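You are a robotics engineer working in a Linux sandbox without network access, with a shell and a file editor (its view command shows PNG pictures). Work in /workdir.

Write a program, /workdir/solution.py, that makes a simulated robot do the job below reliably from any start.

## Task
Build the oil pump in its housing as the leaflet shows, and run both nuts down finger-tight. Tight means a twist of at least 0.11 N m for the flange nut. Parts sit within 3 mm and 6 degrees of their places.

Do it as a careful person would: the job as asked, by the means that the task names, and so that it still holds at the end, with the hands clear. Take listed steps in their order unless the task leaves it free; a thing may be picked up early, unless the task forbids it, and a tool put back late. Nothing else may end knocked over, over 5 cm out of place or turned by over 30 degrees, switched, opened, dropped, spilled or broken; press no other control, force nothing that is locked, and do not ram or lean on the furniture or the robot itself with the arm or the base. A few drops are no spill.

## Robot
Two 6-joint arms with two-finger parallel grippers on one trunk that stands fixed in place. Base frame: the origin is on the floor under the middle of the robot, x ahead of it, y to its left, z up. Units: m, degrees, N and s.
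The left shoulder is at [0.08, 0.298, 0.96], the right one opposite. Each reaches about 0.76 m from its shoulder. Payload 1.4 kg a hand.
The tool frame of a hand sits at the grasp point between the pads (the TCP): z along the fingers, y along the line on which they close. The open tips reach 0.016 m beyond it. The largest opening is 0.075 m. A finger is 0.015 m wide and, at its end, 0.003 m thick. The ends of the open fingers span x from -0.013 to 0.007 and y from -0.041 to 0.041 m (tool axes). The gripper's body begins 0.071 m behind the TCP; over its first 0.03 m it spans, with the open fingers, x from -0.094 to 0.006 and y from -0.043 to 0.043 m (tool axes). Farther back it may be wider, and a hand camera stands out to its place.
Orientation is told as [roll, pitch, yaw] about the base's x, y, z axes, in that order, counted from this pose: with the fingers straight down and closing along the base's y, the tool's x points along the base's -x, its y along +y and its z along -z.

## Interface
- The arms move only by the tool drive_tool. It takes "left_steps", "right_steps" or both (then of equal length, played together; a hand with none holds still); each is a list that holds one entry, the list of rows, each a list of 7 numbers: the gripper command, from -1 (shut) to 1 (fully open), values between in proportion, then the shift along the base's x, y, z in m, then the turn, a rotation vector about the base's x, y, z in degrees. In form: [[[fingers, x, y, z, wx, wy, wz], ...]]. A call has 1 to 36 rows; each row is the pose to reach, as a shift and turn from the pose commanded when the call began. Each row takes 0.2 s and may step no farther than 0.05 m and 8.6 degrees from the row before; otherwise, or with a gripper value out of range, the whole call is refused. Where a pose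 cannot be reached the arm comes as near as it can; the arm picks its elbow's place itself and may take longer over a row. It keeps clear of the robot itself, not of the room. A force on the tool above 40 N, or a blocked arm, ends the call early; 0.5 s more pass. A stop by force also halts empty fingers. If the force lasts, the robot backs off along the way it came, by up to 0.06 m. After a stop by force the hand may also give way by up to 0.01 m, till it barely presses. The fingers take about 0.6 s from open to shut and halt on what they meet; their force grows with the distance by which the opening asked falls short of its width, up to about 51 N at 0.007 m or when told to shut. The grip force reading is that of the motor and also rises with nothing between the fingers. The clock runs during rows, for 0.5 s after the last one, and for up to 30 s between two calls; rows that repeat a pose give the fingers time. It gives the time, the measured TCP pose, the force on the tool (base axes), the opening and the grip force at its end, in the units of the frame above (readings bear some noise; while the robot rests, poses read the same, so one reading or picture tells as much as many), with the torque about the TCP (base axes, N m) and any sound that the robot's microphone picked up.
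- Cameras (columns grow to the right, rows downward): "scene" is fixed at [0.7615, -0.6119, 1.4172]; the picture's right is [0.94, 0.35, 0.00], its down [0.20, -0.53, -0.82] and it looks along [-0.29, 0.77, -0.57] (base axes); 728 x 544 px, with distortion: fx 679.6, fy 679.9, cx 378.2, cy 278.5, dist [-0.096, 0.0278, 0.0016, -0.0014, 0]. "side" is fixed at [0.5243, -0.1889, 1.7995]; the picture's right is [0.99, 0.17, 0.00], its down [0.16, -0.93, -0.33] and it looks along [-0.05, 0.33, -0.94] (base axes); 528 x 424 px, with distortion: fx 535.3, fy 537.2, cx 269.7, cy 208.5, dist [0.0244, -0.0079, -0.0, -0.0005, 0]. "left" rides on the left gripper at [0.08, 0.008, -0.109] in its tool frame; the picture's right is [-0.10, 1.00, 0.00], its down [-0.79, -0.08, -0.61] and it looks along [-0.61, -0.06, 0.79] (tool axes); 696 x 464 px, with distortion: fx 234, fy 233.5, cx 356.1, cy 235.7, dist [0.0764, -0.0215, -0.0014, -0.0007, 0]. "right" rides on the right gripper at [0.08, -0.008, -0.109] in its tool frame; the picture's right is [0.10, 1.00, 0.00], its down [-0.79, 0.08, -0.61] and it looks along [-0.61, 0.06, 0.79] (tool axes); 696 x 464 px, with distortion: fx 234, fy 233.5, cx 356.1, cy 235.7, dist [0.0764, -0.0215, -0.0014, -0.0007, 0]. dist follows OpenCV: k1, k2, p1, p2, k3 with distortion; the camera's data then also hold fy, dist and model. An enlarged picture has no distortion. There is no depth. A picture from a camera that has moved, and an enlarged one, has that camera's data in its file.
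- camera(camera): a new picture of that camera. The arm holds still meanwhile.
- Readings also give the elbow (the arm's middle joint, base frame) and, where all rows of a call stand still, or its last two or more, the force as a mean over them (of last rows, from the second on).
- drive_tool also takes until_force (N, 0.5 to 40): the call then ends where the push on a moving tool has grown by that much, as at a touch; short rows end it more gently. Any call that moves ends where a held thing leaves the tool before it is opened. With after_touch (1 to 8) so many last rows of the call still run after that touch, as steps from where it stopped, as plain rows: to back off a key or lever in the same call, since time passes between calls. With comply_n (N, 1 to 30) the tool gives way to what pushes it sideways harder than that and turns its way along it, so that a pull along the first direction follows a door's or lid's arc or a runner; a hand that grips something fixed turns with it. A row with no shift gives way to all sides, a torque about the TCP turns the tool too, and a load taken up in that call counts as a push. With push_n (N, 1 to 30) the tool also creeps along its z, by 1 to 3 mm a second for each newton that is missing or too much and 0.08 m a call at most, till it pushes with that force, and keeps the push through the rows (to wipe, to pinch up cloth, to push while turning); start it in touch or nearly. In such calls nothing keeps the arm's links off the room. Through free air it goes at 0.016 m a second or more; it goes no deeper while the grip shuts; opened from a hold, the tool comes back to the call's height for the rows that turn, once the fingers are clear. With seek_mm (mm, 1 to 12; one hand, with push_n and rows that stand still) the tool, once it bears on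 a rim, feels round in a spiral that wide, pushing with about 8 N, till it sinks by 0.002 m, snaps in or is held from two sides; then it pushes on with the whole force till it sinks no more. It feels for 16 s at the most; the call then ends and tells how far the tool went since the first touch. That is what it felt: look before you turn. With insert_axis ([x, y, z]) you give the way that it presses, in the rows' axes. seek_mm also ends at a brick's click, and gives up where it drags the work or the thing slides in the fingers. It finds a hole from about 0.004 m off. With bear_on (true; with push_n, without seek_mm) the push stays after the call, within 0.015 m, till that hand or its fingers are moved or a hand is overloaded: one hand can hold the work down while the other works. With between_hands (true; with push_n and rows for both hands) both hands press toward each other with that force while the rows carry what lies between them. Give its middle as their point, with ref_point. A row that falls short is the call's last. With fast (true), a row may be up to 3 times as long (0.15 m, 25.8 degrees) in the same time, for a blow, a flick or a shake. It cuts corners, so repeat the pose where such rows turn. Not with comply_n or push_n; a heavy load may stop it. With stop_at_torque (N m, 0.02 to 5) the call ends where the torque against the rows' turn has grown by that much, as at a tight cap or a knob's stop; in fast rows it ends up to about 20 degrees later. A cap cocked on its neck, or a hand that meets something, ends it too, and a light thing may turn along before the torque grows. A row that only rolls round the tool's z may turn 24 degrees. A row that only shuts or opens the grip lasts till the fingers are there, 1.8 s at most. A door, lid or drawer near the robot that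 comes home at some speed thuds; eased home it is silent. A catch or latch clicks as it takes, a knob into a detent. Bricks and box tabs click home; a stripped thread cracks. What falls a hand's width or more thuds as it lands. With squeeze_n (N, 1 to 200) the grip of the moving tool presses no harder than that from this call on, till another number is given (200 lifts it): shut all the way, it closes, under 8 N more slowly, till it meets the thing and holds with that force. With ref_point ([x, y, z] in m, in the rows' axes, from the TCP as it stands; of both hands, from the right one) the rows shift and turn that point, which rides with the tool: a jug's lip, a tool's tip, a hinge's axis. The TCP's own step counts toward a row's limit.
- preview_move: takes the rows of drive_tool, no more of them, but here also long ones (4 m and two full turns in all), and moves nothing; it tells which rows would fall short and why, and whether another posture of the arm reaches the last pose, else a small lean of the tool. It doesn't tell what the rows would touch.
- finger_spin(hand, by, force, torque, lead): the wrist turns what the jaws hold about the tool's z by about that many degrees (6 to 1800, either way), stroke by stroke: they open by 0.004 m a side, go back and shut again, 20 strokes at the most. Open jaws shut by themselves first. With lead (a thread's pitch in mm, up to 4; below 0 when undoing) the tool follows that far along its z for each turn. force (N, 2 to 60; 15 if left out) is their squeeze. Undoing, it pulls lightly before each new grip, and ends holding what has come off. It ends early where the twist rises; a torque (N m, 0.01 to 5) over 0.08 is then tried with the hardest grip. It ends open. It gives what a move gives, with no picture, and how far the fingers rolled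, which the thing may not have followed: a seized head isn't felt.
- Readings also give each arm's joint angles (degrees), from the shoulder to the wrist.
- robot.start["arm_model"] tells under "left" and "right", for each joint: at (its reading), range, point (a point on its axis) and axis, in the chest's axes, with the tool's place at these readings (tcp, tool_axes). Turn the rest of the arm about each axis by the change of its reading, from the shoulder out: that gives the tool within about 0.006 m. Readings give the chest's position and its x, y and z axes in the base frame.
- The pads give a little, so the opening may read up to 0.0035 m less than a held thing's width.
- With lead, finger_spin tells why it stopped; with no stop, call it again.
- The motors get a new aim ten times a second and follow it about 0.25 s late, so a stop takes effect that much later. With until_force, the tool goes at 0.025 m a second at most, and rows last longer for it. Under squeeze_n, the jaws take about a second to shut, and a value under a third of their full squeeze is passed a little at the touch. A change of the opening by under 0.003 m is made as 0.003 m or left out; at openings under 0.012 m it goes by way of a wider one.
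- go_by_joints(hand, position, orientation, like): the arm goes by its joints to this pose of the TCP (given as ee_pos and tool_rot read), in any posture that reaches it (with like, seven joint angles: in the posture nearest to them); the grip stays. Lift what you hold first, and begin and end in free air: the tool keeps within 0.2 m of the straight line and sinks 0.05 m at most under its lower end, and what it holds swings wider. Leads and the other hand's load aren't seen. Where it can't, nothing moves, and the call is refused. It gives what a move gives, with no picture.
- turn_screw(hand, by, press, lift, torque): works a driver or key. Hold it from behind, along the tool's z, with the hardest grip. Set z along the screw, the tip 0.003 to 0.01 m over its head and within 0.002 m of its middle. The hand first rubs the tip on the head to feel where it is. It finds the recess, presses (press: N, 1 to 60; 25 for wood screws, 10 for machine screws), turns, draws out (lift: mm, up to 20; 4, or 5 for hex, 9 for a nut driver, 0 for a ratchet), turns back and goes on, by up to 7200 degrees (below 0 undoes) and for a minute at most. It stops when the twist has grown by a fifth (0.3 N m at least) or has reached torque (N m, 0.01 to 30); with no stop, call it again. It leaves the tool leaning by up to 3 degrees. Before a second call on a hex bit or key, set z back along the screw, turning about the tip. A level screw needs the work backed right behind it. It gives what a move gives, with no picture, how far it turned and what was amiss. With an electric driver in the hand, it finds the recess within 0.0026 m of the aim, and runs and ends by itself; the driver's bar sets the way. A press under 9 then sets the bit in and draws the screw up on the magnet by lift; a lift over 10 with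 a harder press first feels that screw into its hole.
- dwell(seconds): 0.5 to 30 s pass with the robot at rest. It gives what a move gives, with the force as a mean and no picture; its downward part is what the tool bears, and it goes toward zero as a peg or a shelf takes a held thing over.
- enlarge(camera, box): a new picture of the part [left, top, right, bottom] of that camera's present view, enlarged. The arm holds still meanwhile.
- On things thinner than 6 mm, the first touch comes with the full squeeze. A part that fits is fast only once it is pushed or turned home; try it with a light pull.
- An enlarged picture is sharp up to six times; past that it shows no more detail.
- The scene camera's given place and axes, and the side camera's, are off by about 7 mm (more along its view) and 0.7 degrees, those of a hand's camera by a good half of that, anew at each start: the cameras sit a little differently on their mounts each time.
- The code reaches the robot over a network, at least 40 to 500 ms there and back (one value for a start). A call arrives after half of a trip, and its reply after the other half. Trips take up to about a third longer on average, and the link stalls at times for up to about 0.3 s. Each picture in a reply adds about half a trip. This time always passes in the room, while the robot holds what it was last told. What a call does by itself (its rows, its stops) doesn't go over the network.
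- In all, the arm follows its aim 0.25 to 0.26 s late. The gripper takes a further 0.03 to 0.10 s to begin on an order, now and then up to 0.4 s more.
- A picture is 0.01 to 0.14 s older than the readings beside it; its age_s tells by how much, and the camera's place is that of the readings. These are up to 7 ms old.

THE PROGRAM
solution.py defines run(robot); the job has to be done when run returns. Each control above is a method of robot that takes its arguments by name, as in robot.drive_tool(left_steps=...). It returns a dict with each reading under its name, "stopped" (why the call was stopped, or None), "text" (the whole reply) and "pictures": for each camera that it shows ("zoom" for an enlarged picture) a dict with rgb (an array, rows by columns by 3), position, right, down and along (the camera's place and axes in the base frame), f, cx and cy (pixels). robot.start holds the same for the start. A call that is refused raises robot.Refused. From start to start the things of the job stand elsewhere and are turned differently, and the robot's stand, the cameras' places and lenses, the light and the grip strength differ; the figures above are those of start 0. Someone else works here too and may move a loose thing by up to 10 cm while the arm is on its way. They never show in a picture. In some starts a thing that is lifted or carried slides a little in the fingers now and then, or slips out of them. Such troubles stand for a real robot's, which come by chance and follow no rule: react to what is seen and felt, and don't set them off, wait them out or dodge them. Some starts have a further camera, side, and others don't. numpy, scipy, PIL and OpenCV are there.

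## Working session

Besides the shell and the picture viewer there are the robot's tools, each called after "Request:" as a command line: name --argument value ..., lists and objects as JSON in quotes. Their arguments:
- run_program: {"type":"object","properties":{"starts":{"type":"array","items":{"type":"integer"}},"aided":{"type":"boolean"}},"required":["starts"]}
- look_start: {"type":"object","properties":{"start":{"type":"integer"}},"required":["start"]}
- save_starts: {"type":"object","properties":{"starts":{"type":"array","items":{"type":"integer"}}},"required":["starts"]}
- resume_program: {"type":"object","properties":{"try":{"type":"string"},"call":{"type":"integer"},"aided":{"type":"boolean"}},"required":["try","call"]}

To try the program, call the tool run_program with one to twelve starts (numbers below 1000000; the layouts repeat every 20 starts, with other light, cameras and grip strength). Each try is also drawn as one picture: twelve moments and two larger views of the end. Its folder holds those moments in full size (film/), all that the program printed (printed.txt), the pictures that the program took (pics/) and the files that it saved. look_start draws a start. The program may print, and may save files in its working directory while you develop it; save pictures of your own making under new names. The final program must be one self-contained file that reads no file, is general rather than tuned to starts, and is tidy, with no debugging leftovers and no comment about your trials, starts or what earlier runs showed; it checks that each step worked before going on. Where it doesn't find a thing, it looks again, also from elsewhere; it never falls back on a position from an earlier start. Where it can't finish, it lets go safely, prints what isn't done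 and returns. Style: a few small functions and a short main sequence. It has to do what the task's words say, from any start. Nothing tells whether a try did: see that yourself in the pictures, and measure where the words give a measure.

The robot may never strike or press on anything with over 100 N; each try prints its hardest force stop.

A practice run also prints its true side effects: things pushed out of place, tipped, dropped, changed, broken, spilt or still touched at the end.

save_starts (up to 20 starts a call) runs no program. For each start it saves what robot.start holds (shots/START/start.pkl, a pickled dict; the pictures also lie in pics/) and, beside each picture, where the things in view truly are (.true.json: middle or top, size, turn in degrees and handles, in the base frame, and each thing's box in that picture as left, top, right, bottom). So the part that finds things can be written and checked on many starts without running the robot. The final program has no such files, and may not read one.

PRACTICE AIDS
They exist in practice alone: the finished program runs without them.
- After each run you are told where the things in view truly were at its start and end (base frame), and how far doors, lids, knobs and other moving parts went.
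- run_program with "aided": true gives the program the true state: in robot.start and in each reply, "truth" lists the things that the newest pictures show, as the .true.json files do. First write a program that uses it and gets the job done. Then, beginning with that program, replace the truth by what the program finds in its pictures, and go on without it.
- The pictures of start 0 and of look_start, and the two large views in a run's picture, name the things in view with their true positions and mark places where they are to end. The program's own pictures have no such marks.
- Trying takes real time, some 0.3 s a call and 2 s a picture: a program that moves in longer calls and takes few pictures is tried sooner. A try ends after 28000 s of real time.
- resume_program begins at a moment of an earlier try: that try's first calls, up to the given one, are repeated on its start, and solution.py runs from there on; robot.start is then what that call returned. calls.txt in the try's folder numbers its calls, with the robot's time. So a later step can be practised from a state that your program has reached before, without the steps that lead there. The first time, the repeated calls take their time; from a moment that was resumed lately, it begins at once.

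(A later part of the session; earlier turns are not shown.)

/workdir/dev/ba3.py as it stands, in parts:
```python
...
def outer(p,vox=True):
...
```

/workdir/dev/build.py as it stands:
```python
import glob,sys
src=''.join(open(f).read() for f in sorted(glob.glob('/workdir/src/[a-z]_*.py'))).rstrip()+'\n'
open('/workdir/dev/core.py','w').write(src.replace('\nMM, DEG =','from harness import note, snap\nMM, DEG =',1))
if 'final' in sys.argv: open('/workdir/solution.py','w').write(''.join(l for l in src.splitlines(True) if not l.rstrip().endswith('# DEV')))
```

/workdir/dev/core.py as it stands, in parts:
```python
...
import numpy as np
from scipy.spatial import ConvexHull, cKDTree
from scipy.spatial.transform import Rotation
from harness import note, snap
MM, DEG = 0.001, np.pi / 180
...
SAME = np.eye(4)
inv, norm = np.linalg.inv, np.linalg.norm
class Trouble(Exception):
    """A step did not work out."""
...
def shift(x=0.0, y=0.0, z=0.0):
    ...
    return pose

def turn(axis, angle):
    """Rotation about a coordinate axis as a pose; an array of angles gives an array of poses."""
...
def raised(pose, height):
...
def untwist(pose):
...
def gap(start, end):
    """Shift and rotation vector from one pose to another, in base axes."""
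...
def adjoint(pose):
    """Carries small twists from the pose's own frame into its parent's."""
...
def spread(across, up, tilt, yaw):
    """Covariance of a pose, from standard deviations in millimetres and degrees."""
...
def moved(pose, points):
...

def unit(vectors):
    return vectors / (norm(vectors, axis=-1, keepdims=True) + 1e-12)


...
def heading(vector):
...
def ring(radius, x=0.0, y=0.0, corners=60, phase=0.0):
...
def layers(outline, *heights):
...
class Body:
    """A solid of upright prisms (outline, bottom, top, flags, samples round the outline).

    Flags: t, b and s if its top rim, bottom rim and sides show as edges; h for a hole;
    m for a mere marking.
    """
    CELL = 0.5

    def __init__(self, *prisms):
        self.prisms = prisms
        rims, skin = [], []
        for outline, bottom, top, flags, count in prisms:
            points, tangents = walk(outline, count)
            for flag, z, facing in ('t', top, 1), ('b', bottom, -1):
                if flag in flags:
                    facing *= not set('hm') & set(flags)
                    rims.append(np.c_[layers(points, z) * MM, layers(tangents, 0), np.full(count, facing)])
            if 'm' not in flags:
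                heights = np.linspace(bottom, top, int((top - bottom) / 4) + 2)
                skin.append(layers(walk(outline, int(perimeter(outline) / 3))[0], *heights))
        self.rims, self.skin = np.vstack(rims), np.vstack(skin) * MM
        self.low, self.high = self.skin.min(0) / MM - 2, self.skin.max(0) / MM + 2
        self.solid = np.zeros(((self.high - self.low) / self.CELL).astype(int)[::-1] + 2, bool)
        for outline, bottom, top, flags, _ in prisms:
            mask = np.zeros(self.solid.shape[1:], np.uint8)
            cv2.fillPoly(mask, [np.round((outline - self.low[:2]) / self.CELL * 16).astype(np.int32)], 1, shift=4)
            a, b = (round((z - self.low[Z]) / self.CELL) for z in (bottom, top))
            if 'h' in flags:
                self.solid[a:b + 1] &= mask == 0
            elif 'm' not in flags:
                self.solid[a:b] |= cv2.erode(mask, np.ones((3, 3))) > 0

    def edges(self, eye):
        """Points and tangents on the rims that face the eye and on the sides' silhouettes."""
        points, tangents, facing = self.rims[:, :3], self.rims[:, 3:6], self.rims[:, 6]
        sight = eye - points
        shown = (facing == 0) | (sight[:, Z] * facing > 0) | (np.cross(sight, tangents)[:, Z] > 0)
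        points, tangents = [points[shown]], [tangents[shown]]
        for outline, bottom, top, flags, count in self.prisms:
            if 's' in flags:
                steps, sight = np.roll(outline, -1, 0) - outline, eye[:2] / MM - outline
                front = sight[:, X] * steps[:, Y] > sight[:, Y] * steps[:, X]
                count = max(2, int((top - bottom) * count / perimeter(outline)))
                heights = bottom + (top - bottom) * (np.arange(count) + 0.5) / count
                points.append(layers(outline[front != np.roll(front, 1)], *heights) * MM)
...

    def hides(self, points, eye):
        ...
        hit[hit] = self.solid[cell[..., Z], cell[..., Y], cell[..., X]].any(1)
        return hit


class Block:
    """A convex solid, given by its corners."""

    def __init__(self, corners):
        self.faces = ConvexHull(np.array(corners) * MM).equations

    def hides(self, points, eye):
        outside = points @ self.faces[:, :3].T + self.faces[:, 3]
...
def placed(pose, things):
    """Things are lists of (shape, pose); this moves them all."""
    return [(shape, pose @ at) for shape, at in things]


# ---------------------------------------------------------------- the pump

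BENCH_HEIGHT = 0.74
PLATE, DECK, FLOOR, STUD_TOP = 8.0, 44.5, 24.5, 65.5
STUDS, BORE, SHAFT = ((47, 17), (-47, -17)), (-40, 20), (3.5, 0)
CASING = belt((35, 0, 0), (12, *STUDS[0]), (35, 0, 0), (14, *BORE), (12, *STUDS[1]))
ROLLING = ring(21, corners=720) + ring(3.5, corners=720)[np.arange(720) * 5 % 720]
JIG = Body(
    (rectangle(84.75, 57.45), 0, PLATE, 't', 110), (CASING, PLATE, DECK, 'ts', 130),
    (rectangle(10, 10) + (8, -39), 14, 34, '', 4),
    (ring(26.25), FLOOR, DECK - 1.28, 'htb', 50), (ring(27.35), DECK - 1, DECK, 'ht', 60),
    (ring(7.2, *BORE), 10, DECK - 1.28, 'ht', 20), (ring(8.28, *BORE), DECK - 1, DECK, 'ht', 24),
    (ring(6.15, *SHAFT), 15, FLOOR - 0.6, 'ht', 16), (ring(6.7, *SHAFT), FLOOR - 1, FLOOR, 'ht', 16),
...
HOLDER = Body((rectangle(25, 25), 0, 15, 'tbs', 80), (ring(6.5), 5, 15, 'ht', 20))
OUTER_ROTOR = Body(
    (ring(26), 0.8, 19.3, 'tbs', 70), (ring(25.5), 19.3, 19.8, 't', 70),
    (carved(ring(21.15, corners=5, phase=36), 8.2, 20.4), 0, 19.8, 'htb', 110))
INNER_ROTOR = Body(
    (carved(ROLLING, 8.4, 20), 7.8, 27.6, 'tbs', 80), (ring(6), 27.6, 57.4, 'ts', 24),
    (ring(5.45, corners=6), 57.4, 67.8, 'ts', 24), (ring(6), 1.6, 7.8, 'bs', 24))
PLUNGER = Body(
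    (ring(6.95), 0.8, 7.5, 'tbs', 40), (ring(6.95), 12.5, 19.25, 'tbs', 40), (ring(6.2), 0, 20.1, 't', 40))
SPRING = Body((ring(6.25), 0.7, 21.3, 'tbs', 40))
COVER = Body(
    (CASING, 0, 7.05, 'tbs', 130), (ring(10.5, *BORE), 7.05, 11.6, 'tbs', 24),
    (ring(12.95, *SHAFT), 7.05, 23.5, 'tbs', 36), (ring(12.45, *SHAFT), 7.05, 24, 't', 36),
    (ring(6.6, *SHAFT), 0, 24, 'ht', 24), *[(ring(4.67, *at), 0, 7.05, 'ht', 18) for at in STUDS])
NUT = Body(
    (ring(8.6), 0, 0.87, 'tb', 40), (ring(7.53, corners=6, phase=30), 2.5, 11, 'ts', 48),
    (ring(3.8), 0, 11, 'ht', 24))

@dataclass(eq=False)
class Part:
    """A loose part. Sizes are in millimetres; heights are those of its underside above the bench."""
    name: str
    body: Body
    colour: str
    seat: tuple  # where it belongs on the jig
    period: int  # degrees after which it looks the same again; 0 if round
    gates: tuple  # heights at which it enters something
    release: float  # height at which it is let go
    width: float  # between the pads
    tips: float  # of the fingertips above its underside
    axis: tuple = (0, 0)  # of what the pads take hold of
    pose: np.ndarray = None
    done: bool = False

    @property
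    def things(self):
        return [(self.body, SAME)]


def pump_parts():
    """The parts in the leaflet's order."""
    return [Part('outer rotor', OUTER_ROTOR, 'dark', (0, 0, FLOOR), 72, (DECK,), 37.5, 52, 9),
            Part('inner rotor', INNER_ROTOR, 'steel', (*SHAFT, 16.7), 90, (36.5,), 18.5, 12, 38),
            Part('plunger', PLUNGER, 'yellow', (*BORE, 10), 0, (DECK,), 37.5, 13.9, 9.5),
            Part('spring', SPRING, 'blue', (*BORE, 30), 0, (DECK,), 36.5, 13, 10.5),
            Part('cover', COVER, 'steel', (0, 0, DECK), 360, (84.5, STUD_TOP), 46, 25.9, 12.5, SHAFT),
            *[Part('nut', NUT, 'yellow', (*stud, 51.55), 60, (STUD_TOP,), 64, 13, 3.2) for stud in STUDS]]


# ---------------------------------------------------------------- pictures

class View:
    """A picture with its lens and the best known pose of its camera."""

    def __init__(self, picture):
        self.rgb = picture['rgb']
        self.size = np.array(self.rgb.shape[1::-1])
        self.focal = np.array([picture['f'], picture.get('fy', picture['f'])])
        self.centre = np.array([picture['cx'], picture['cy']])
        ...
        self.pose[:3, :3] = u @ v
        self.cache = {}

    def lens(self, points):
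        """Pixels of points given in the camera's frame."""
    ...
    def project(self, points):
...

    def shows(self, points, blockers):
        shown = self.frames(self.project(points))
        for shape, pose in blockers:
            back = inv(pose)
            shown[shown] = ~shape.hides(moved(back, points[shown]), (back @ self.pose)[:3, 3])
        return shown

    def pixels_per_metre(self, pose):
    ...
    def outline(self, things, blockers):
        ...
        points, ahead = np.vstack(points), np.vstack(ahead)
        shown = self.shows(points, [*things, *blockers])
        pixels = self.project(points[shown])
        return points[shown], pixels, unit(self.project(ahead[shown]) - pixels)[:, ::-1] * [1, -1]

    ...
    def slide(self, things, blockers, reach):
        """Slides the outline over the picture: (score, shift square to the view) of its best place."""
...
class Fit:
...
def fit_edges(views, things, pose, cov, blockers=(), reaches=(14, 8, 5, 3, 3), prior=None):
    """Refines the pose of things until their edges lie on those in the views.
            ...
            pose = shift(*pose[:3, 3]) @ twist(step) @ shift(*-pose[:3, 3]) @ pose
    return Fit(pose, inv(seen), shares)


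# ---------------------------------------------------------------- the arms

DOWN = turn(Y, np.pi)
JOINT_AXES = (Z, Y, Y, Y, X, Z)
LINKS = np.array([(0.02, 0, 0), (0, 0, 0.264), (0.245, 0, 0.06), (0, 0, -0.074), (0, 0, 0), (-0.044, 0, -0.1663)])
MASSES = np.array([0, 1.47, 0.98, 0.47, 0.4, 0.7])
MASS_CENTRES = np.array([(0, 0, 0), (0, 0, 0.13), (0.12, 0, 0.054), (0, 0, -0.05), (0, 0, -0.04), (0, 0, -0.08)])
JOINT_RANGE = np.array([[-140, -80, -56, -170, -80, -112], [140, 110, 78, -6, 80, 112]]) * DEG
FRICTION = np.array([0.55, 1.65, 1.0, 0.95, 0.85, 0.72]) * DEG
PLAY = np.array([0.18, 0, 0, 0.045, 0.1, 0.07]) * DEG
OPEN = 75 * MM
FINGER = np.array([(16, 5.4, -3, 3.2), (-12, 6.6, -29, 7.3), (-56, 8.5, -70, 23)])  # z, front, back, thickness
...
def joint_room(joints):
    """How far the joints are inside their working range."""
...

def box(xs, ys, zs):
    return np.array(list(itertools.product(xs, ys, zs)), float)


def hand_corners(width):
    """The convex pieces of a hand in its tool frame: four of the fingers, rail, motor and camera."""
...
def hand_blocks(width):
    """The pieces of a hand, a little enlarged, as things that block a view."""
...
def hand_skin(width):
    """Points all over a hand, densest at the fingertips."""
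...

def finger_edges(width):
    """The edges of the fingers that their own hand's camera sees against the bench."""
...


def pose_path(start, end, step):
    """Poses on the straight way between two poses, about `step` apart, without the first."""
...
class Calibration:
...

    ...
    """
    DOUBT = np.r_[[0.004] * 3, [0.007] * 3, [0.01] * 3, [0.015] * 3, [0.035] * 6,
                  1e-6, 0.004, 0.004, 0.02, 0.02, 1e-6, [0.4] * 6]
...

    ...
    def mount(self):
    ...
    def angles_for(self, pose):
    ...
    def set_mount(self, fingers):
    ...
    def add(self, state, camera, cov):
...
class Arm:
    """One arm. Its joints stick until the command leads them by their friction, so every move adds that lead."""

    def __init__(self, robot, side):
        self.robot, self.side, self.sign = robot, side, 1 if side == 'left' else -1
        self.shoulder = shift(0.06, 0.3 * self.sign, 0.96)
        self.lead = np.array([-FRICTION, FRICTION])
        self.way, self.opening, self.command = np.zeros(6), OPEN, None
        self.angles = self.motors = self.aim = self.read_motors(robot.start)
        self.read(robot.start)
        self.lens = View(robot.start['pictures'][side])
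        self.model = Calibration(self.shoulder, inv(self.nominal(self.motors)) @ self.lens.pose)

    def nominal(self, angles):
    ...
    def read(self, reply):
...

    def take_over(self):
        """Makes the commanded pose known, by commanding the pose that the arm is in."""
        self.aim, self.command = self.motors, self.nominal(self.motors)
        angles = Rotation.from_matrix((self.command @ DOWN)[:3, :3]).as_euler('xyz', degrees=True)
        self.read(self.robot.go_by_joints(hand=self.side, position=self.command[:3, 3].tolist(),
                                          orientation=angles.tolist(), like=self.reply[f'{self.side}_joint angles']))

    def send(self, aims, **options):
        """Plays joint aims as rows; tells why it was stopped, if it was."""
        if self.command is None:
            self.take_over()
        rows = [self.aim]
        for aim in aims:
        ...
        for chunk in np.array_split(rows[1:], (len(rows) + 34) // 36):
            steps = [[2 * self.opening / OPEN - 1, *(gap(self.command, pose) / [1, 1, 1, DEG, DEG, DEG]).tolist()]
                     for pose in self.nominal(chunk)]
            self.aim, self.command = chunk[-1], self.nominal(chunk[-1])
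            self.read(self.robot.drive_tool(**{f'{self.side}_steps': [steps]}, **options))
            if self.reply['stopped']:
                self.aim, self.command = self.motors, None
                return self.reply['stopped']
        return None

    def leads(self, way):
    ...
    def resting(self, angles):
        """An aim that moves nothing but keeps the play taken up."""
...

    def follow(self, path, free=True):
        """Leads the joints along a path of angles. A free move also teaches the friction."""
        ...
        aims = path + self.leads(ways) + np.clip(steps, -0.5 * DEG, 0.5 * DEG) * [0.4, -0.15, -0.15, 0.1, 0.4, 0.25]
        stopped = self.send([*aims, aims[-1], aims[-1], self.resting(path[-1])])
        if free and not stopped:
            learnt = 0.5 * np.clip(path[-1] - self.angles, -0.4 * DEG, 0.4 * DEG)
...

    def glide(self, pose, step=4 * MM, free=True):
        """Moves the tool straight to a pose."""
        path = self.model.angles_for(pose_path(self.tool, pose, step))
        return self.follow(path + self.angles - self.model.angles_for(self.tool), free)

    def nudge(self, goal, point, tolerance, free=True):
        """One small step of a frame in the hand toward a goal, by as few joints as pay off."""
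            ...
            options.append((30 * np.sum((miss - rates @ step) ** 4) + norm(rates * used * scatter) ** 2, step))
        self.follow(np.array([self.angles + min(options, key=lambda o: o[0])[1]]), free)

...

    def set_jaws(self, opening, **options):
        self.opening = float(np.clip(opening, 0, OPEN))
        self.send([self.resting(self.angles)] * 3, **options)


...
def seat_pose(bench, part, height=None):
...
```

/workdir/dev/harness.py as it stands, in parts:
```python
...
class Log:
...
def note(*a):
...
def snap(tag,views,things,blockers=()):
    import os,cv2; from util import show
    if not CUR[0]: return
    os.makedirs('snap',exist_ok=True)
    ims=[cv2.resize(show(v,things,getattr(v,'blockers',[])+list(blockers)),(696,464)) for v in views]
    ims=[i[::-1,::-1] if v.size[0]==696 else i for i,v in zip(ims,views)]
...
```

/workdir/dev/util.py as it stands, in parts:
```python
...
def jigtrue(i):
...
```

```bash
cd /workdir; cp -r src /tmp/src_old; cp solution.py dev/exp_nut.py; git init -q . 2>/dev/null; printf 'runs\nshots\nview\npics\nstart0\n__pycache__\n*.pkl\n' > .gitignore; git add -A >/dev/null 2>&1; git -c user.name=a -c user.email=a@b commit -qm base; mv src/g_motion.py src/f_motion.py
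cat > dev/ed.py <<'E'
def sub(f,a,b,n=1):
    import glob
    f=glob.glob(f'/workdir/src/{f}_*.py')[0]; s=open(f).read(); assert s.count(a)>=1 and (n==0 or s.count(a)==n),(f,s.count(a),a); open(f,'w').write(s.replace(a,b))
E
cd dev; python - <<'E'
from ed import sub
sub('a','''    m for a mere marking.
    """
    CELL = 0.5

    def __init__(self, *prisms):
        self.prisms = prisms
''','''    m for a mere marking. Of a rounded body only the silhouette shows.
    """
    CELL = 0.5

    def __init__(self, *prisms, rounded=False):
        self.prisms, self.rounded = prisms, rounded
''')
sub('a','''        self.low, self.high = self.skin.min(0) / MM - 2, self.skin.max(0) / MM + 2
''','''        self.low, self.high = self.skin.min(0) / MM - 2, self.skin.max(0) / MM + 2
        self.middle = self.skin.mean(0)
        self.radius = norm(self.skin - self.middle, axis=1).max()
''')
sub('a','''        shown = (facing == 0) | (sight[:, Z] * facing > 0) | (np.cross(sight, tangents)[:, Z] > 0)
''','''        end, side = sight[:, Z] * facing > 0, np.cross(sight, tangents)[:, Z] > 0
        shown = (facing == 0) | (end ^ side if self.rounded else end | side)
''')
sub('a','''        return hit


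class Block''','''        return hit

    def heights(self, points):
        """How high the solid stands under each point; 0 beside it."""
        levels = np.arange(1, len(self.solid) + 1, dtype=np.float32) * self.CELL + self.low[Z]
        cells = (points[..., :2] / MM - self.low[:2]) / self.CELL
        return ndimage.map_coordinates((self.solid.T * levels).max(-1), np.moveaxis(cells, -1, 0), order=0) * MM


class Block''')
sub('a','''    return [(shape, pose @ at) for shape, at in things]
''','''    return [(shape, pose @ at) for shape, at in things]


def in_sight(points, eye, blockers):
    shown = np.ones(len(points), bool)
    for shape, pose in blockers:
        shown[shown] = ~shape.hides(moved(inv(pose), points[shown]), moved(inv(pose), eye[None])[0])
    return shown
''')
sub('a','from scipy.spatial import ConvexHull','from scipy import ndimage\nfrom scipy.spatial import ConvexHull')
sub('a','''def unit(vectors)''','''def box(xs, ys, zs):
    return np.array(list(itertools.product(xs, ys, zs)), float)


def unit(vectors)''')
sub('d','''def box(xs, ys, zs):
    return np.array(list(itertools.product(xs, ys, zs)), float)


''','')
sub('b',"SPRING = Body((ring(6.25), 0.7, 21.3, 'tbs', 40))","SPRING = Body((ring(6.25), 0.2, 21.8, 'tbs', 48), rounded=True)")
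s=open('../src/b_parts.py').read(); i=s.index('@dataclass')
open('../src/b_parts.py','w').write(s[:i]+'''@dataclass(eq=False)
class Part:
    """A loose thing. Sizes are in millimetres; heights are those of its underside above the bench."""
    name: str
    body: Body
    colour: str
    period: int  # degrees after which it looks the same again; 0 if round
    seat: tuple = (0, 0, 0)  # where it belongs on the jig
    gates: tuple = ()  # heights at which it enters something
    release: float = 0  # height to which it is led
    width: float = 0  # between the pads
    tips: float = 0  # of the fingertips above its underside
    axis: tuple = (0, 0)  # of what the pads take hold of
    pose: np.ndarray = None
    seated: bool = False

    @property
    def things(self):
        return [(self.body, SAME)]

    def around(self, margin):
        """The corners of a box round the part."""
        return moved(self.pose, box(*np.c_[self.body.low * MM - margin, self.body.high * MM + margin]))

    def rests(self, spot, step):
        """The poses in which it may stand at a spot, and those in which it may lie there."""
        tall = self.body.high[Z] > 2 * self.body.high[X]
        standing = turn(Z, np.arange(0, self.period or 1, step) * DEG)
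        lying = turn(Z, np.arange(0, 360 * tall, step) * DEG) @ turn(Y, 90 * DEG) @ turn(Z, 45 * DEG)
        return [[shift(*spot - [*pose[:2, :3] @ self.body.middle, moved(pose, self.body.skin)[:, Z].min() * lies]) @ pose
                 for pose in poses] for lies, poses in enumerate((standing, lying))]


def pump_parts():
    """The parts in the leaflet's order; a nut's seat is the start of its thread."""
    return [Part('outer rotor', OUTER_ROTOR, 'dark', 72, (0, 0, FLOOR), (DECK,), 37.5, 52, 9),
            Part('inner rotor', INNER_ROTOR, 'steel', 90, (*SHAFT, 16.7), (36.5,), 18.5, 12, 38),
            Part('plunger', PLUNGER, 'yellow', 0, (*BORE, 10), (DECK,), 37.5, 13.9, 9.5),
            Part('spring', SPRING, 'blue', 0, (*BORE, 30), (DECK,), 36.5, 13, 10.5),
            Part('cover', COVER, 'steel', 360, (0, 0, DECK), (84.5, STUD_TOP), 46, 25.9, 12.5, SHAFT),
            Part('first nut', NUT, 'yellow', 60, (*STUDS[0], 58.7), (STUD_TOP,), 56, 13, 3.2),
            Part('second nut', NUT, 'yellow', 60, (*STUDS[1], 58.7), (STUD_TOP,), 56, 13, 3.2)]


''')
# vision
sub('c','''class View:
    """A picture with its lens and the best known pose of its camera."""
''','''# Log ratios of red and blue to green, and a seventh of the log brightness, all counted from the bench's.
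COLOURS = dict(bench=(0, 0, 0), navy=(0.05, 0.29, -0.08), blue=(-0.22, 0.48, -0.08), dark=(0.15, 0.11, -0.08),
               steel=(0.16, 0.07, 0.01), wood=(0.37, -0.25, 0.01), yellow=(0.22, -0.4, -0.02))


class View:
    """A picture with its lens, the best known pose of its camera and the hands that were in the way."""
''')
sub('c','        self.cache = {}\n','        self.hands, self.cache = [], {}\n')
sub('c','''    def shows(self, points, blockers):
        shown = self.frames(self.project(points))
        for shape, pose in blockers:
            back = inv(pose)
            shown[shown] = ~shape.hides(moved(back, points[shown]), (back @ self.pose)[:3, 3])
        return shown
''','''    def tints(self, points):
        pixels = self.project(points)
        column, row = np.clip(pixels + 0.5, 0, self.size - 1).astype(int).T
        r, g, b = np.log(cv2.GaussianBlur(self.rgb, (0, 0), 0.7)[row, column] + 8.0).T
        return np.stack([r - g, b - g, g / 7], -1), self.frames(pixels)

    def colours(self, points):
        """The names of the colours at some points; the greenest part of the bench sets the white balance."""
        ground, framed = self.tints(box(np.arange(0.25, 0.7, 0.01), np.arange(-0.4, 0.5, 0.01), [BENCH_HEIGHT]))
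        greenest = np.argsort(ground[:, :2].sum(1) + 9 * ~framed)[:framed.sum() // 2 + 1]
        tints, framed = self.tints(points)
        miss = norm((tints - np.median(ground[greenest], axis=0))[..., None, :] - list(COLOURS.values()), axis=-1)
        return np.where(framed, np.array(list(COLOURS))[miss.argmin(-1)], '')
''')
sub('c','''        shown = self.shows(points, [*things, *blockers])
''','''        shown = self.frames(self.project(points)) & in_sight(points, self.pose[:3, 3], [*self.hands, *things, *blockers])
''')
sub('c','''    return Fit(pose, inv(seen), shares)
''','''    return Fit(pose, inv(seen), shares)


def locate(views, things, pose, cov, blockers, reach):
    """Like fit_edges, for things whose outline may show as far as `reach` from where it is expected."""
    stiffness, pull = inv(cov[:3, :3]) * (0.2 * MM) ** 2, np.zeros(3)
    for view in views:
        ray = unit(pose[:3, 3] - view.pose[:3, 3])
        across = np.eye(3) - np.outer(ray, ray)
        score, offset = view.slide(placed(pose, things), blockers, reach)
        stiffness, pull = stiffness + score * across, pull + score * across @ offset
    starts = pose, shift(*np.linalg.solve(stiffness, pull)) @ pose
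    return max((fit_edges(views, things, start, cov, blockers, prior=pose) for start in starts), key=lambda f: f.quality)
''')
# arm
sub('d','''    def __init__(self, robot, side):
        self.robot, self.side, self.sign = robot, side, 1 if side == 'left' else -1''','''    def __init__(self, robot, name):
        self.robot, self.name, self.sign = robot, name, 1 if name == 'left' else -1''')
sub('d','self.side','self.name',0); sub('d',"['pictures'][side]","['pictures'][name]")
sub('d','''        self.way, self.opening, self.command = np.zeros(6), OPEN, None
''','''        self.way, self.opening = np.zeros(6), OPEN
        self.part = self.hold = None
''')
sub('d','''    def take_over(self):
        """Makes the commanded pose known, by commanding the pose that the arm is in."""
        self.aim, self.command = self.motors, self.nominal(self.motors)
        angles = Rotation.from_matrix((self.command @ DOWN)[:3, :3]).as_euler('xyz', degrees=True)
        self.read(self.robot.go_by_joints(hand=self.name, position=self.command[:3, 3].tolist(),
''','''    @property
    def camera_cov(self):
        return self.model.camera_cov(self.state)

    @property
    def holds(self):
        return self.part is not None and self.width > 5 * MM

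    def correct(self, camera, cov):
        self.model.add(self.state, camera, cov)

    def skeleton(self, angles):
        """Points along the links and on the hand."""
        frames = self.model.frames((angles, 0))
        return np.vstack([*np.linspace(frames[:-1, :3, 3], frames[1:, :3, 3], 6), moved(frames[6], OPEN_HAND[::8])])

    def take_over(self):
        """Makes the commanded pose known, by commanding the pose that the arm is in."""
        self.aim, pose = self.motors, self.nominal(self.motors)
        angles = Rotation.from_matrix((pose @ DOWN)[:3, :3]).as_euler('xyz', degrees=True)
        self.read(self.robot.go_by_joints(hand=self.name, position=pose[:3, 3].tolist(),
''')
sub('d','''        """Plays joint aims as rows; tells why it was stopped, if it was."""
        if self.command is None:
            self.take_over()
''','''        """Plays joint aims as rows; True if they ended at a torque that was asked for."""
''')
sub('d','gap(self.command, pose)','gap(self.nominal(self.aim), pose)')
sub('d','''            self.aim, self.command = chunk[-1], self.nominal(chunk[-1])
''','')
sub('d','''            if self.reply['stopped']:
                self.aim, self.command = self.motors, None
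                return self.reply['stopped']
        return None
''','''            stopped = self.reply['stopped']
            self.aim = self.motors if stopped else chunk[-1]
            if stopped and 'torque grew' in stopped:
                return True
            if stopped:
                raise Trouble(stopped)
        return False
''')
sub('d','def follow(self, path, free=True):','def follow(self, path, free=True, **options):')
sub('d','self.resting(path[-1])])\n','self.resting(path[-1])], **options)\n')
sub('d','''    def glide(self, pose, step=4 * MM, free=True):
        """Moves the tool straight to a pose."""
        path = self.model.angles_for(pose_path(self.tool, pose, step))
        return self.follow(path + self.angles - self.model.angles_for(self.tool), free)
''','''    def trace(self, poses, free=True, **options):
        return self.follow(self.model.angles_for(poses) + self.angles - self.model.angles_for(self.tool), free, **options)

    def glide(self, pose, step=4 * MM, free=True):
        self.trace(pose_path(self.tool, pose, step), free)
''')
sub('d','def nudge(self, goal, point, tolerance, free=True)','def nudge(self, goal, point, tolerance)')
sub('d','[1]]), free)','[1]]))')
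sub('d','def set_jaws(self, opening, **options)','def set_jaws(self, opening)'); sub('d','* 3, **options)','* 3)')
sub('d','''def finger_edges(width)''','''OPEN_HAND = hand_skin(OPEN)


def finger_edges(width)''')
sub('d','[0.01] * 3, [0.015] * 3, [0.035] * 6,','0.02, 0.02, 0.008, 0.01, 0.01, 0.02, [0.035] * 6,')
E
cat > ../src/e_bench.py <<'E'
# ---------------------------------------------------------------- the bench

class FixedCamera:
    def __init__(self, robot, name):
        self.name, self.lens = name, View(robot.start['pictures'][name])
        self.camera, self.camera_cov, self.known = self.lens.pose, spread(12, 12, 0.6, 0.6), False

    def correct(self, camera, cov):
        self.camera, self.camera_cov, self.known = camera, cov, True


class Bench:
    """The robot's arms and cameras, and all that is known of the things before them."""

    def __init__(self, robot):
        self.robot = robot
        self.arms = [Arm(robot, name) for name in ('left', 'right')]
        self.cameras = [FixedCamera(robot, name) for name in ('side', 'scene') if name in robot.start['pictures']]
        self.parts, self.holder = pump_parts(), Part('holder', HOLDER, 'wood', 90)
        self.jig = None

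    @property
    def viewers(self):
        return self.arms + [camera for camera in self.cameras if camera.known]

    @property
    def loose(self):
        return [part for part in (*self.parts, self.holder) if not part.seated]

    def other(self, arm):
        return self.arms[arm is self.arms[0]]

    def things(self, without=None):
        known = [(p.body, p.pose) for p in (*self.parts, self.holder) if p is not without] + [(JIG, self.jig)]
        return [thing for thing in known if thing[1] is not None]

    def landmarks(self):
        """What the cameras take their bearings on, in the jig's frame."""
        return [(JIG, SAME)] + [(p.body, inv(self.jig) @ p.pose) for p in self.parts if p.seated and p.body is COVER]

    def obstacles(self, without=None):
        """Points on all known things, on the leaflet behind the jig and over the neighbouring workplace."""
        leaflet = box(np.arange(-0.2, 0.2, 0.01), [0.195], np.arange(0, 0.27, 0.01))
        leaflet[:, Y] += 0.3 * leaflet[:, Z]
        neighbour = box(np.arange(0.345, 0.6, 0.01), np.arange(-0.1, 0.2, 0.01), [0.01, 0.02, 0.03, 0.045])
        return cKDTree(np.vstack([moved(pose, body.skin) for body, pose in self.things(without)]
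                                 + [moved(self.jig, np.vstack([leaflet, neighbour]))]))

    def clearance(self, obstacles, poses, skin):
        """How near a hand comes to anything in each pose; parts far from the fingers count as nearer."""
        points, margin = moved(poses, skin), 0.04 * np.maximum(norm(skin, axis=1) - 0.04, 0)
        near = obstacles.query(points, distance_upper_bound=0.03)[0] - margin
        return np.minimum(near, 3 * (points[..., Z] - BENCH_HEIGHT - 2 * margin)).min(-1)

    def look(self, viewer, points=None):
        """A new picture from an arm or a fixed camera, enlarged to some points if they are given."""
        if points is None:
            view = View(self.robot.camera(camera=viewer.name)['pictures'][viewer.name])
        else:
            pixels, size = viewer.lens.lens(moved(inv(viewer.camera), points)), viewer.lens.size
            half = np.clip(np.ptp(pixels, axis=0) / 2 + 6, size / 14, size / 2)
            centre = np.clip((pixels.min(0) + pixels.max(0)) / 2, half, size - half)
            corners = np.r_[centre - half, centre + half].astype(int).tolist()
            view = View(self.robot.enlarge(camera=viewer.name, box=corners)['pictures']['zoom'])
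        view.pose = viewer.camera
        for arm in self.arms:
            view.hands += placed(arm.tool, hand_blocks(arm.width + arm.holds * MM)[:-1 if arm is viewer else None])
        return view

    def take_bearing(self, viewer, view):
        """Corrects a view, and the knowledge of its camera, by where the jig shows in it."""
        blockers = [thing for thing in self.things() if thing[0] not in dict(self.landmarks())]
        at_jig = adjoint(shift(*-self.jig[:3, 3]) @ view.pose)
        cov = 4 * at_jig @ viewer.camera_cov @ at_jig.T
        reach = np.clip(3 * np.sqrt(np.trace(cov[:3, :3])), 0.01, 0.08)
        start = shift(*view.slide(placed(self.jig, self.landmarks()), blockers, reach)[1]) @ self.jig
        fit = fit_edges([view], self.landmarks(), start, cov, blockers, (12, 8, 5, 3, 2), self.jig)
        note('bearing', viewer.name, fit.quality, gap(self.jig, fit.pose))  # DEV
        if fit.quality < 0.5:
            snap('nobearing', [view], placed(fit.pose, self.landmarks()), blockers)  # DEV
            return False
        view.pose = self.jig @ inv(fit.pose) @ view.pose
        viewer.correct(view.pose, inv(at_jig) @ fit.cov @ inv(at_jig).T)
        return True

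    def look_at_pump(self, viewers, part):
        """Enlarged views of the housing and of a part near it, from the viewers that get their bearings."""
        region = np.vstack([part.around(5 * MM), moved(self.jig, layers(CASING, PLATE, DECK) * MM)])
        views = [self.look(viewer, region) for viewer in viewers]
        return [view for viewer, view in zip(viewers, views) if self.take_bearing(viewer, view)]

    def refit(self, views, part, cov, reach):
        """Updates a part's pose from some views; False if they don't show it."""
        fit = locate(views, part.things, part.pose, cov, self.things(part), reach)
        note('refit', part.name, np.round(fit.shares, 2), gap(part.pose, fit.pose))  # DEV
        snap('refit ' + part.name, views, placed(fit.pose, part.things), self.things(part))  # DEV
        if fit.quality > 0.45:
            part.pose = fit.pose
        return fit.quality > 0.45


E
cat > ../src/f_motion.py <<'E'
# ---------------------------------------------------------------- getting about

def hand_pose(point, yaw, tilt):
    """The tool at a point, its camera side turned away from `yaw` and its fingers leaning toward it."""
    return shift(*point) @ turn(Z, yaw) @ turn(Y, -tilt) @ DOWN


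def joint_path(arm, start, end):
    way = gap(arm.nominal(start), arm.nominal(end))
    t = np.linspace(0, 1, int(max(norm(way[:3]) / 0.025, abs(end - start).max() / (5 * DEG))) + 4)[1:, None]
    return start + (end - start) * t * t * (3 - 2 * t)


def within_range(angles):
    return np.clip(angles, JOINT_RANGE[0] - 3 * DEG, JOINT_RANGE[1] + 2 * DEG)


def travel(bench, arm, goal):
    """Moves the hand up, across and down to a pose, as high as it takes to clear everything."""
    skin = np.vstack([OPEN_HAND] + ([moved(arm.hold, arm.part.body.skin)] if arm.part else []))[::2]
    start, obstacles = arm.tool, bench.obstacles(arm.part)
    for level in np.arange(0.05 if arm.part else 0.1, 0.3, 0.015) + BENCH_HEIGHT:
        lifted, above = (raised(pose, max(level - pose[Z, 3], 0)) for pose in (start, goal))
        across = joint_path(arm, *within_range(arm.model.angles_for(np.array([lifted, above]))))
        if bench.clearance(obstacles, arm.model.frames((across, 0))[6], skin).min() > 18 * MM:
            break
    up, down = (within_range(arm.model.angles_for(pose_path(a, b, 9 * MM))) if abs(a - b).max() > MM else []
                for a, b in ((start, lifted), (above, goal)))
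    arm.follow(np.array([*up, *across, *down]))
    note('travel', arm.name, level, gap(arm.tool, goal))  # DEV


def home_pose(arm):
    """Clear of the work, with the hand's camera overlooking it."""
    return hand_pose((0.32, 0.42 * arm.sign, 1.0), -35 * DEG * arm.sign, 12 * DEG)


def go_home(bench, *arms):
    for arm in arms:
        if norm(gap(arm.tool, home_pose(arm))[:3]) > 0.03:
            travel(bench, arm, home_pose(arm))
            arm.set_jaws(OPEN)
            arm.take_over()


def viewpoint(arm, target, aside, slant, distance):
    """The tool pose from which the hand's camera sees a point clear of its own fingers; angles in degrees."""
    yaw = heading(target - arm.shoulder[:3, 3]) + aside * DEG * arm.sign
    eye = hand_pose(target, yaw, slant * DEG) @ shift(z=-distance)
    return hand_pose(eye[:3, 3], yaw, (slant - 20) * DEG) @ shift(*-arm.model.mount[:3, 3])


def face(bench, arm, target, aside, slant, distance):
    """Brings a hand's camera to bear on a point, at more of a slant if the arm is too short."""
    for extra in range(0, 44, 4):
        pose = viewpoint(arm, target, aside, min(slant + extra, 64), distance + extra * 3 * MM)
        if joint_room(arm.model.angles_for(pose)) > 5 * DEG:
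            break
    travel(bench, arm, pose)


def find_fingers(bench, arm):
    """Finds how the camera sits on a hand, from where it sees the fingers."""
    things = [(finger_edges(arm.width), SAME)]
    view = bench.look(arm, moved(arm.tool, box((0, 0.015), (-0.065, 0.065), (-0.04, 0.03))))
    view.pose, view.hands = arm.model.mount, []
    starts = [shift(*view.pose[:3, Z] * depth * MM) for depth in (-8, 0, 8)]
    starts = [shift(*view.slide(placed(start, things), (), 18 * MM)[1]) @ start for start in starts]
    fit = max((fit_edges([view], things, start, spread(4, 4, 0.3, 0.3), prior=SAME) for start in starts),
              key=lambda f: f.quality)
    note('fingers', fit.quality, untwist(fit.pose))  # DEV
    if fit.quality > 0.6:
        arm.model.set_mount(inv(fit.pose) @ arm.model.mount, fit.cov)
    return fit.quality > 0.6


def calibrate(bench, arm):
    """Looks at the fingers, and at the jig from several sides."""
    mounted = False
    for sight in (0, 50, 0.4), (50, 35, 0.3), (0, 25, 0.28), (-50, 35, 0.3), (15, 62, 0.34):
        face(bench, arm, raised(bench.jig, 0.03)[:3, 3], *sight)
        mounted = mounted or find_fingers(bench, arm)
        bench.take_bearing(arm, bench.look(arm))
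    go_home(bench, arm)
    if len(arm.model.sightings) < 3 or not mounted:
        raise Trouble(f'the {arm.name} camera could not be calibrated')


E
python - <<'E'
from ed import sub
sub('d','''    def set_mount(self, fingers):
        self.errors[0] = self.expected[0] = untwist(inv(fingers.pose))
        self.prior[:6, :6] += inv(fingers.cov + spread(0.3, 0.3, 0.1, 0.1))
''','''    def set_mount(self, mount, cov):
        self.errors[0] = self.expected[0] = untwist(mount @ inv(self.told[1]))
        self.prior[:6, :6] = inv(cov + spread(0.3, 0.3, 0.1, 0.1)) + np.diag(self.DOUBT[:6] ** -2.0)
''')
E
cat > ../src/g_survey.py <<'E'
# ---------------------------------------------------------------- finding things

GRID_STEP = 3 * MM


def grid(xs, ys):
    return np.stack(np.meshgrid(np.arange(*xs, GRID_STEP), np.arange(*ys, GRID_STEP), [0.0]), -1)[:, :, 0]


def votes(views, points, colour):
    """How many more of the views show a colour at each point than show the bare bench."""
    seen = np.array([view.colours(points) for view in views])
    return ((seen == colour).sum(0) - (seen == 'bench').sum(0)).astype(float)


def spots_of(views, floor, colour, size):
    """The points of a grid over which the views agree on a colour, the likeliest first."""
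    score = ndimage.gaussian_filter(votes(views, floor + (0, 0, 8 * MM), colour).clip(0), size / GRID_STEP)
    peaks = (score == ndimage.maximum_filter(score, int(5 * size / GRID_STEP))) & (score > 0.1)
    note('spots', colour, np.sort(score[peaks])[::-1][:8].round(2).tolist())  # DEV
    return floor[peaks][np.argsort(-score[peaks])]


def recognise(bench, views, body, guesses):
    """How well the views show a body near any of some poses, and where."""
    things, blockers, reach = [(body, SAME)], bench.things(), min(0.8 * body.radius + 5 * MM, 0.06)
    ranked = sorted(guesses, key=lambda pose: -sum(view.slide([(body, pose)], blockers, reach)[0] for view in views))
    fits = max(([locate([view], things, pose, spread(20, 0.5, 1, 8), blockers, reach) for view in views]
                for pose in ranked[:3]), key=lambda fits: sum(fit.quality for fit in fits))
    note('recognise', round(body.radius * 1e3), [round(f.quality, 2) for f in fits], [(f.pose[:3, 3] * 1e3).round().tolist() for f in fits])  # DEV
    snap(f'recognise {round(body.radius * 1e3)}', views, [(body, max(fits, key=lambda fit: fit.quality).pose)], blockers)  # DEV
    return np.mean([fit.quality for fit in fits]), max(fits, key=lambda fit: fit.quality).pose


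def find_jig(bench):
    """Finds the housing by its navy plate, with the arms drawn aside if they hide it."""
    floor = grid((0.2, 0.9), (-0.6, 0.6)) + (0, 0, BENCH_HEIGHT)
    for viewers in bench.cameras, bench.cameras + bench.arms:
        for viewer in viewers:
            views = [bench.look(viewer)]
            for spot in spots_of(views, floor, 'navy', 0.045)[:3]:
                quality, pose = recognise(bench, views, JIG, shift(*spot) @ turn(Z, np.arange(0, 360, 9) * DEG))
                if quality > 0.65:
                    bench.jig = shift(*pose[:2, 3], BENCH_HEIGHT) @ turn(Z, heading(pose[:, X]))
                    return
        for arm in bench.arms:
            arm.follow(joint_path(arm, arm.angles, arm.model.angles_for(home_pose(arm))))
    raise Trouble('the pump housing is not to be seen')


def register_cameras(bench):
    for camera in bench.cameras:
        if not camera.known:
            bench.take_bearing(camera, bench.look(camera, moved(bench.jig, JIG.skin * 1.3)))


def has_left(views, part):
    """Whether the views show the bare bench where the part was."""
    core = part.body.middle + 0.7 * (part.body.skin - part.body.middle)
    return part.pose is not None and votes(views, moved(part.pose, core), part.colour).mean() < 0


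def name_spot(bench, views, spot, parts):
    """Looks closely at a spot with the two cameras that see it best; the part that is there gets its pose."""
    middle, size = spot + (0, 0, 8 * MM), 1.5 * max(part.body.radius for part in parts) + 0.01
    patch = middle + box(*[np.linspace(-6, 6, 4) * MM] * 3)
    merit = [np.mean(view.colours(patch) == parts[0].colour) * view.pixels_per_metre(shift(*spot))
             * in_sight(patch, view.pose[:3, 3], view.hands + bench.things()).mean() for view in views]
    close = [bench.look(bench.viewers[i], middle + box((-size, size), (-size, size), (0, size)))
             for i in np.argsort(merit)[-2:] if merit[i] > 0]
    if close:
        kinds = {p.body: p for p in sorted(parts, key=lambda p: -norm(seat_pose(bench, p)[:3, 3] - spot))}
        quality, pose, part = max(((*recognise(bench, close, body, sum(part.rests(spot, 12), [])), part)
                                   for body, part in kinds.items()), key=lambda found: found[0])
        if quality > 0.55:
            part.pose = pose


def find_missing(bench, views):
    floor = moved(bench.jig, grid((-0.48, 0.38), (-0.36, 0.19)))
    floor[..., Z] += np.max([body.heights(moved(inv(pose), floor)) for body, pose in bench.things() if body in (JIG, HOLDER)], 0)
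    for colour in 'wood', 'dark', 'steel', 'blue', 'yellow':
        kin, looks = [part for part in (*bench.parts, bench.holder) if part.colour == colour], 0
        for spot in spots_of(views, floor, colour, 0.35 * min(part.body.radius for part in kin)):
            missing = [part for part in kin if part.pose is None]
            known = [moved(part.pose, part.body.skin) for part in kin if part.pose is not None]
            on_housing = colour == 'steel' and spot[Z] > BENCH_HEIGHT + 20 * MM
            if missing and looks < 6 and not on_housing and all(norm((skin - spot)[:, :2], axis=1).min() > 12 * MM for skin in known):
                name_spot(bench, views, spot, missing)
                looks += 1


def survey(bench, wanted):
    """Checks that the loose things are where they were, and looks for those that are not, also from nearer by."""
    for ahead in None, 0.42, 0.6:
        for arm in bench.arms if ahead else ():
            face(bench, arm, np.array([ahead, 0.2 * arm.sign, BENCH_HEIGHT]), -20, 30, 0.36)
        register_cameras(bench)
        views = [bench.look(viewer) for viewer in bench.viewers]
        for arm, view in zip(bench.arms, views):
            bench.take_bearing(arm, view)
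        for part in bench.loose:
            note('gone', part.name) if has_left(views, part) else 0  # DEV
            part.pose = None if has_left(views, part) else part.pose
        find_missing(bench, views)
        snap('survey', views, bench.things())  # DEV
        audit(bench)  # DEV
        if all(part.pose is not None for part in bench.loose):
            break
    go_home(bench, *bench.arms)
    if wanted.pose is None:
        raise Trouble(f'the {wanted.name} is not to be seen')


E
cat >> harness.py <<'E'
NAMES={'outer rotor':'outer rotor','inner rotor':'inner rotor','plunger':'relief plunger','spring':'relief spring','cover':'pump cover','first nut':'flange nut','second nut':'flange nut'}
def audit(b):
    for p in b.loose:
        if p.pose is None: note('  AT',p.name,None); continue
        T=np.linalg.inv(b.jig)@p.pose; c=T@[*((p.body.low+p.body.high)/2e3),1]
        note('  AT',p.name,(c[:3]*1e3).round(1).tolist(),round(np.degrees(np.arctan2(T[1,0],T[0,0])),1),round(np.degrees(np.arccos(min(T[2,2],1))),1))
E
sed -i "s/show(v,things,getattr(v,'blockers',\[\])+list(blockers))/show(v,things,list(blockers))/; s/    if not CUR\[0\]: return/    if not CUR[0] or not views: return/" harness.py
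sed -i 's/import note, snap/import note, snap, audit/' build.py; python build.py
cat > ../solution.py <<'E'
import sys; sys.path.insert(0,'/workdir/dev')
from core import *
from harness import *
def run(robot):
    b=Bench(Log(robot))
    for a in b.arms: a.take_over()
    find_jig(b); note('JIG',b.jig[:2,3],heading(b.jig[:,0])/DEG); register_cameras(b)
    for a in b.arms: go_home(b,a)
    for a in b.arms: calibrate(b,a); note('errors',*a.model.errors[:2],a.model.errors[2:3]/DEG)
    survey(b,b.parts[0])
    note('NOSIDE'); b.cameras=b.cameras[1:]
    for p in b.loose: p.pose=None
    survey(b,b.parts[0])
E
cat > t6.py <<'E'
from t4 import *
import core
class R:
    def __init__(s,i): s.start=start(i)
    def camera(s,camera): return s.start
for i in range(0,40,3):
  for k in (0,1):
    b=Bench(R(i)); b.cameras=b.cameras[k:k+1]; t=time.time(); out=[]; core.note=lambda *a:out.append(a[2])
    try: find_jig(b); print(i,k,(gap(jigtrue(i),b.jig)/[MM,MM,MM,DEG,DEG,DEG])[[0,1,5]],out,round(time.time()-t,1))
    except AttributeError as e: print(i,k,'fail',out)
for a in b.arms: print(a.model.angles_for(home_pose(a))/DEG)
E
python t6.py
```

```text
0 0 [ 5.15  3.49 -0.27] [[0.31, 0.11], [0.77]] 0.7
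0 1 [15.71  4.62 -0.38] [[0.34, 0.17], [0.83]] 0.7
3 0 [-5.95 -5.28 -0.5 ] [[0.3, 0.16], [0.81]] 0.7
3 1 [-5.1  -3.16  0.49] [[0.27], [0.83]] 0.6
6 0 [ 8.82  2.92 -0.49] [[0.27, 0.14], [0.9]] 0.7
6 1 [-26.85 -20.56   0.55] [[0.29], [0.86]] 0.7
9 0 [-2.31  2.1   0.34] [[0.26, 0.11], [0.79]] 0.7
9 1 [16.53  5.59 -0.42] [[0.35, 0.24], [0.92]] 0.6
12 0 [ 6.52  2.2  -0.18] [[0.29, 0.2, 0.11], [0.83]] 0.7
12 1 [ 2.49 19.19  0.22] [[0.27, 0.15], [0.83]] 0.6
15 0 [-9.28  9.75  0.12] [[0.32, 0.12], [0.81]] 0.9
15 1 [ 13.5  -17.25   0.14] [[0.27], [0.85]] 1.2
18 0 [ 0.31 -1.61  0.16] [[0.31, 0.15], [0.83]] 1.1
18 1 [-4.74 -4.32 -0.6 ] [[0.34], [0.91]] 0.9
21 0 [ 4.08 12.18  0.44] [[0.25, 0.15], [0.77]] 1.0
21 1 [ 2.76 13.13  0.29] [[0.29, 0.17], [0.85]] 0.9
24 0 [-0.06  5.97  0.06] [[0.29, 0.14], [0.8]] 1.1
24 1 [-3.12  4.67 -0.3 ] [[0.28], [0.84]] 1.2
27 0 [ 4.21  5.83 -0.73] [[0.29, 0.27], [0.8]] 1.2
27 1 [-9.95 -2.8   0.1 ] [[0.35, 0.17], [0.84]] 1.3
30 0 [-7.05 -4.26  0.01] [[0.3, 0.12], [0.84]] 1.2
30 1 [-7.23 -6.66  1.15] [[0.35, 0.11], [0.83]] 1.3
33 0 [-0.87  0.95  0.18] [[0.27], [0.9]] 1.2
33 1 [2.44 9.44 0.86] [[0.35, 0.15], [0.88]] 1.2
36 0 [-6.6   2.63 -0.13] [[0.29, 0.12], [0.87]] 1.3
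36 1 [-3.93 -0.28  0.23] [[0.33], [0.89]] 1.2
39 0 [-0.82  4.98 -0.02] [[0.31, 0.14], [0.85]] 1.2
39 1 [  9.19 -13.14   0.52] [[0.29, 0.17], [0.7]] 1.4
[ 23.33   2.43   6.42 -15.22 -10.19 -57.77]
[-23.33   2.43   6.42 -15.22  10.19  57.77]bash: git: command not found
```

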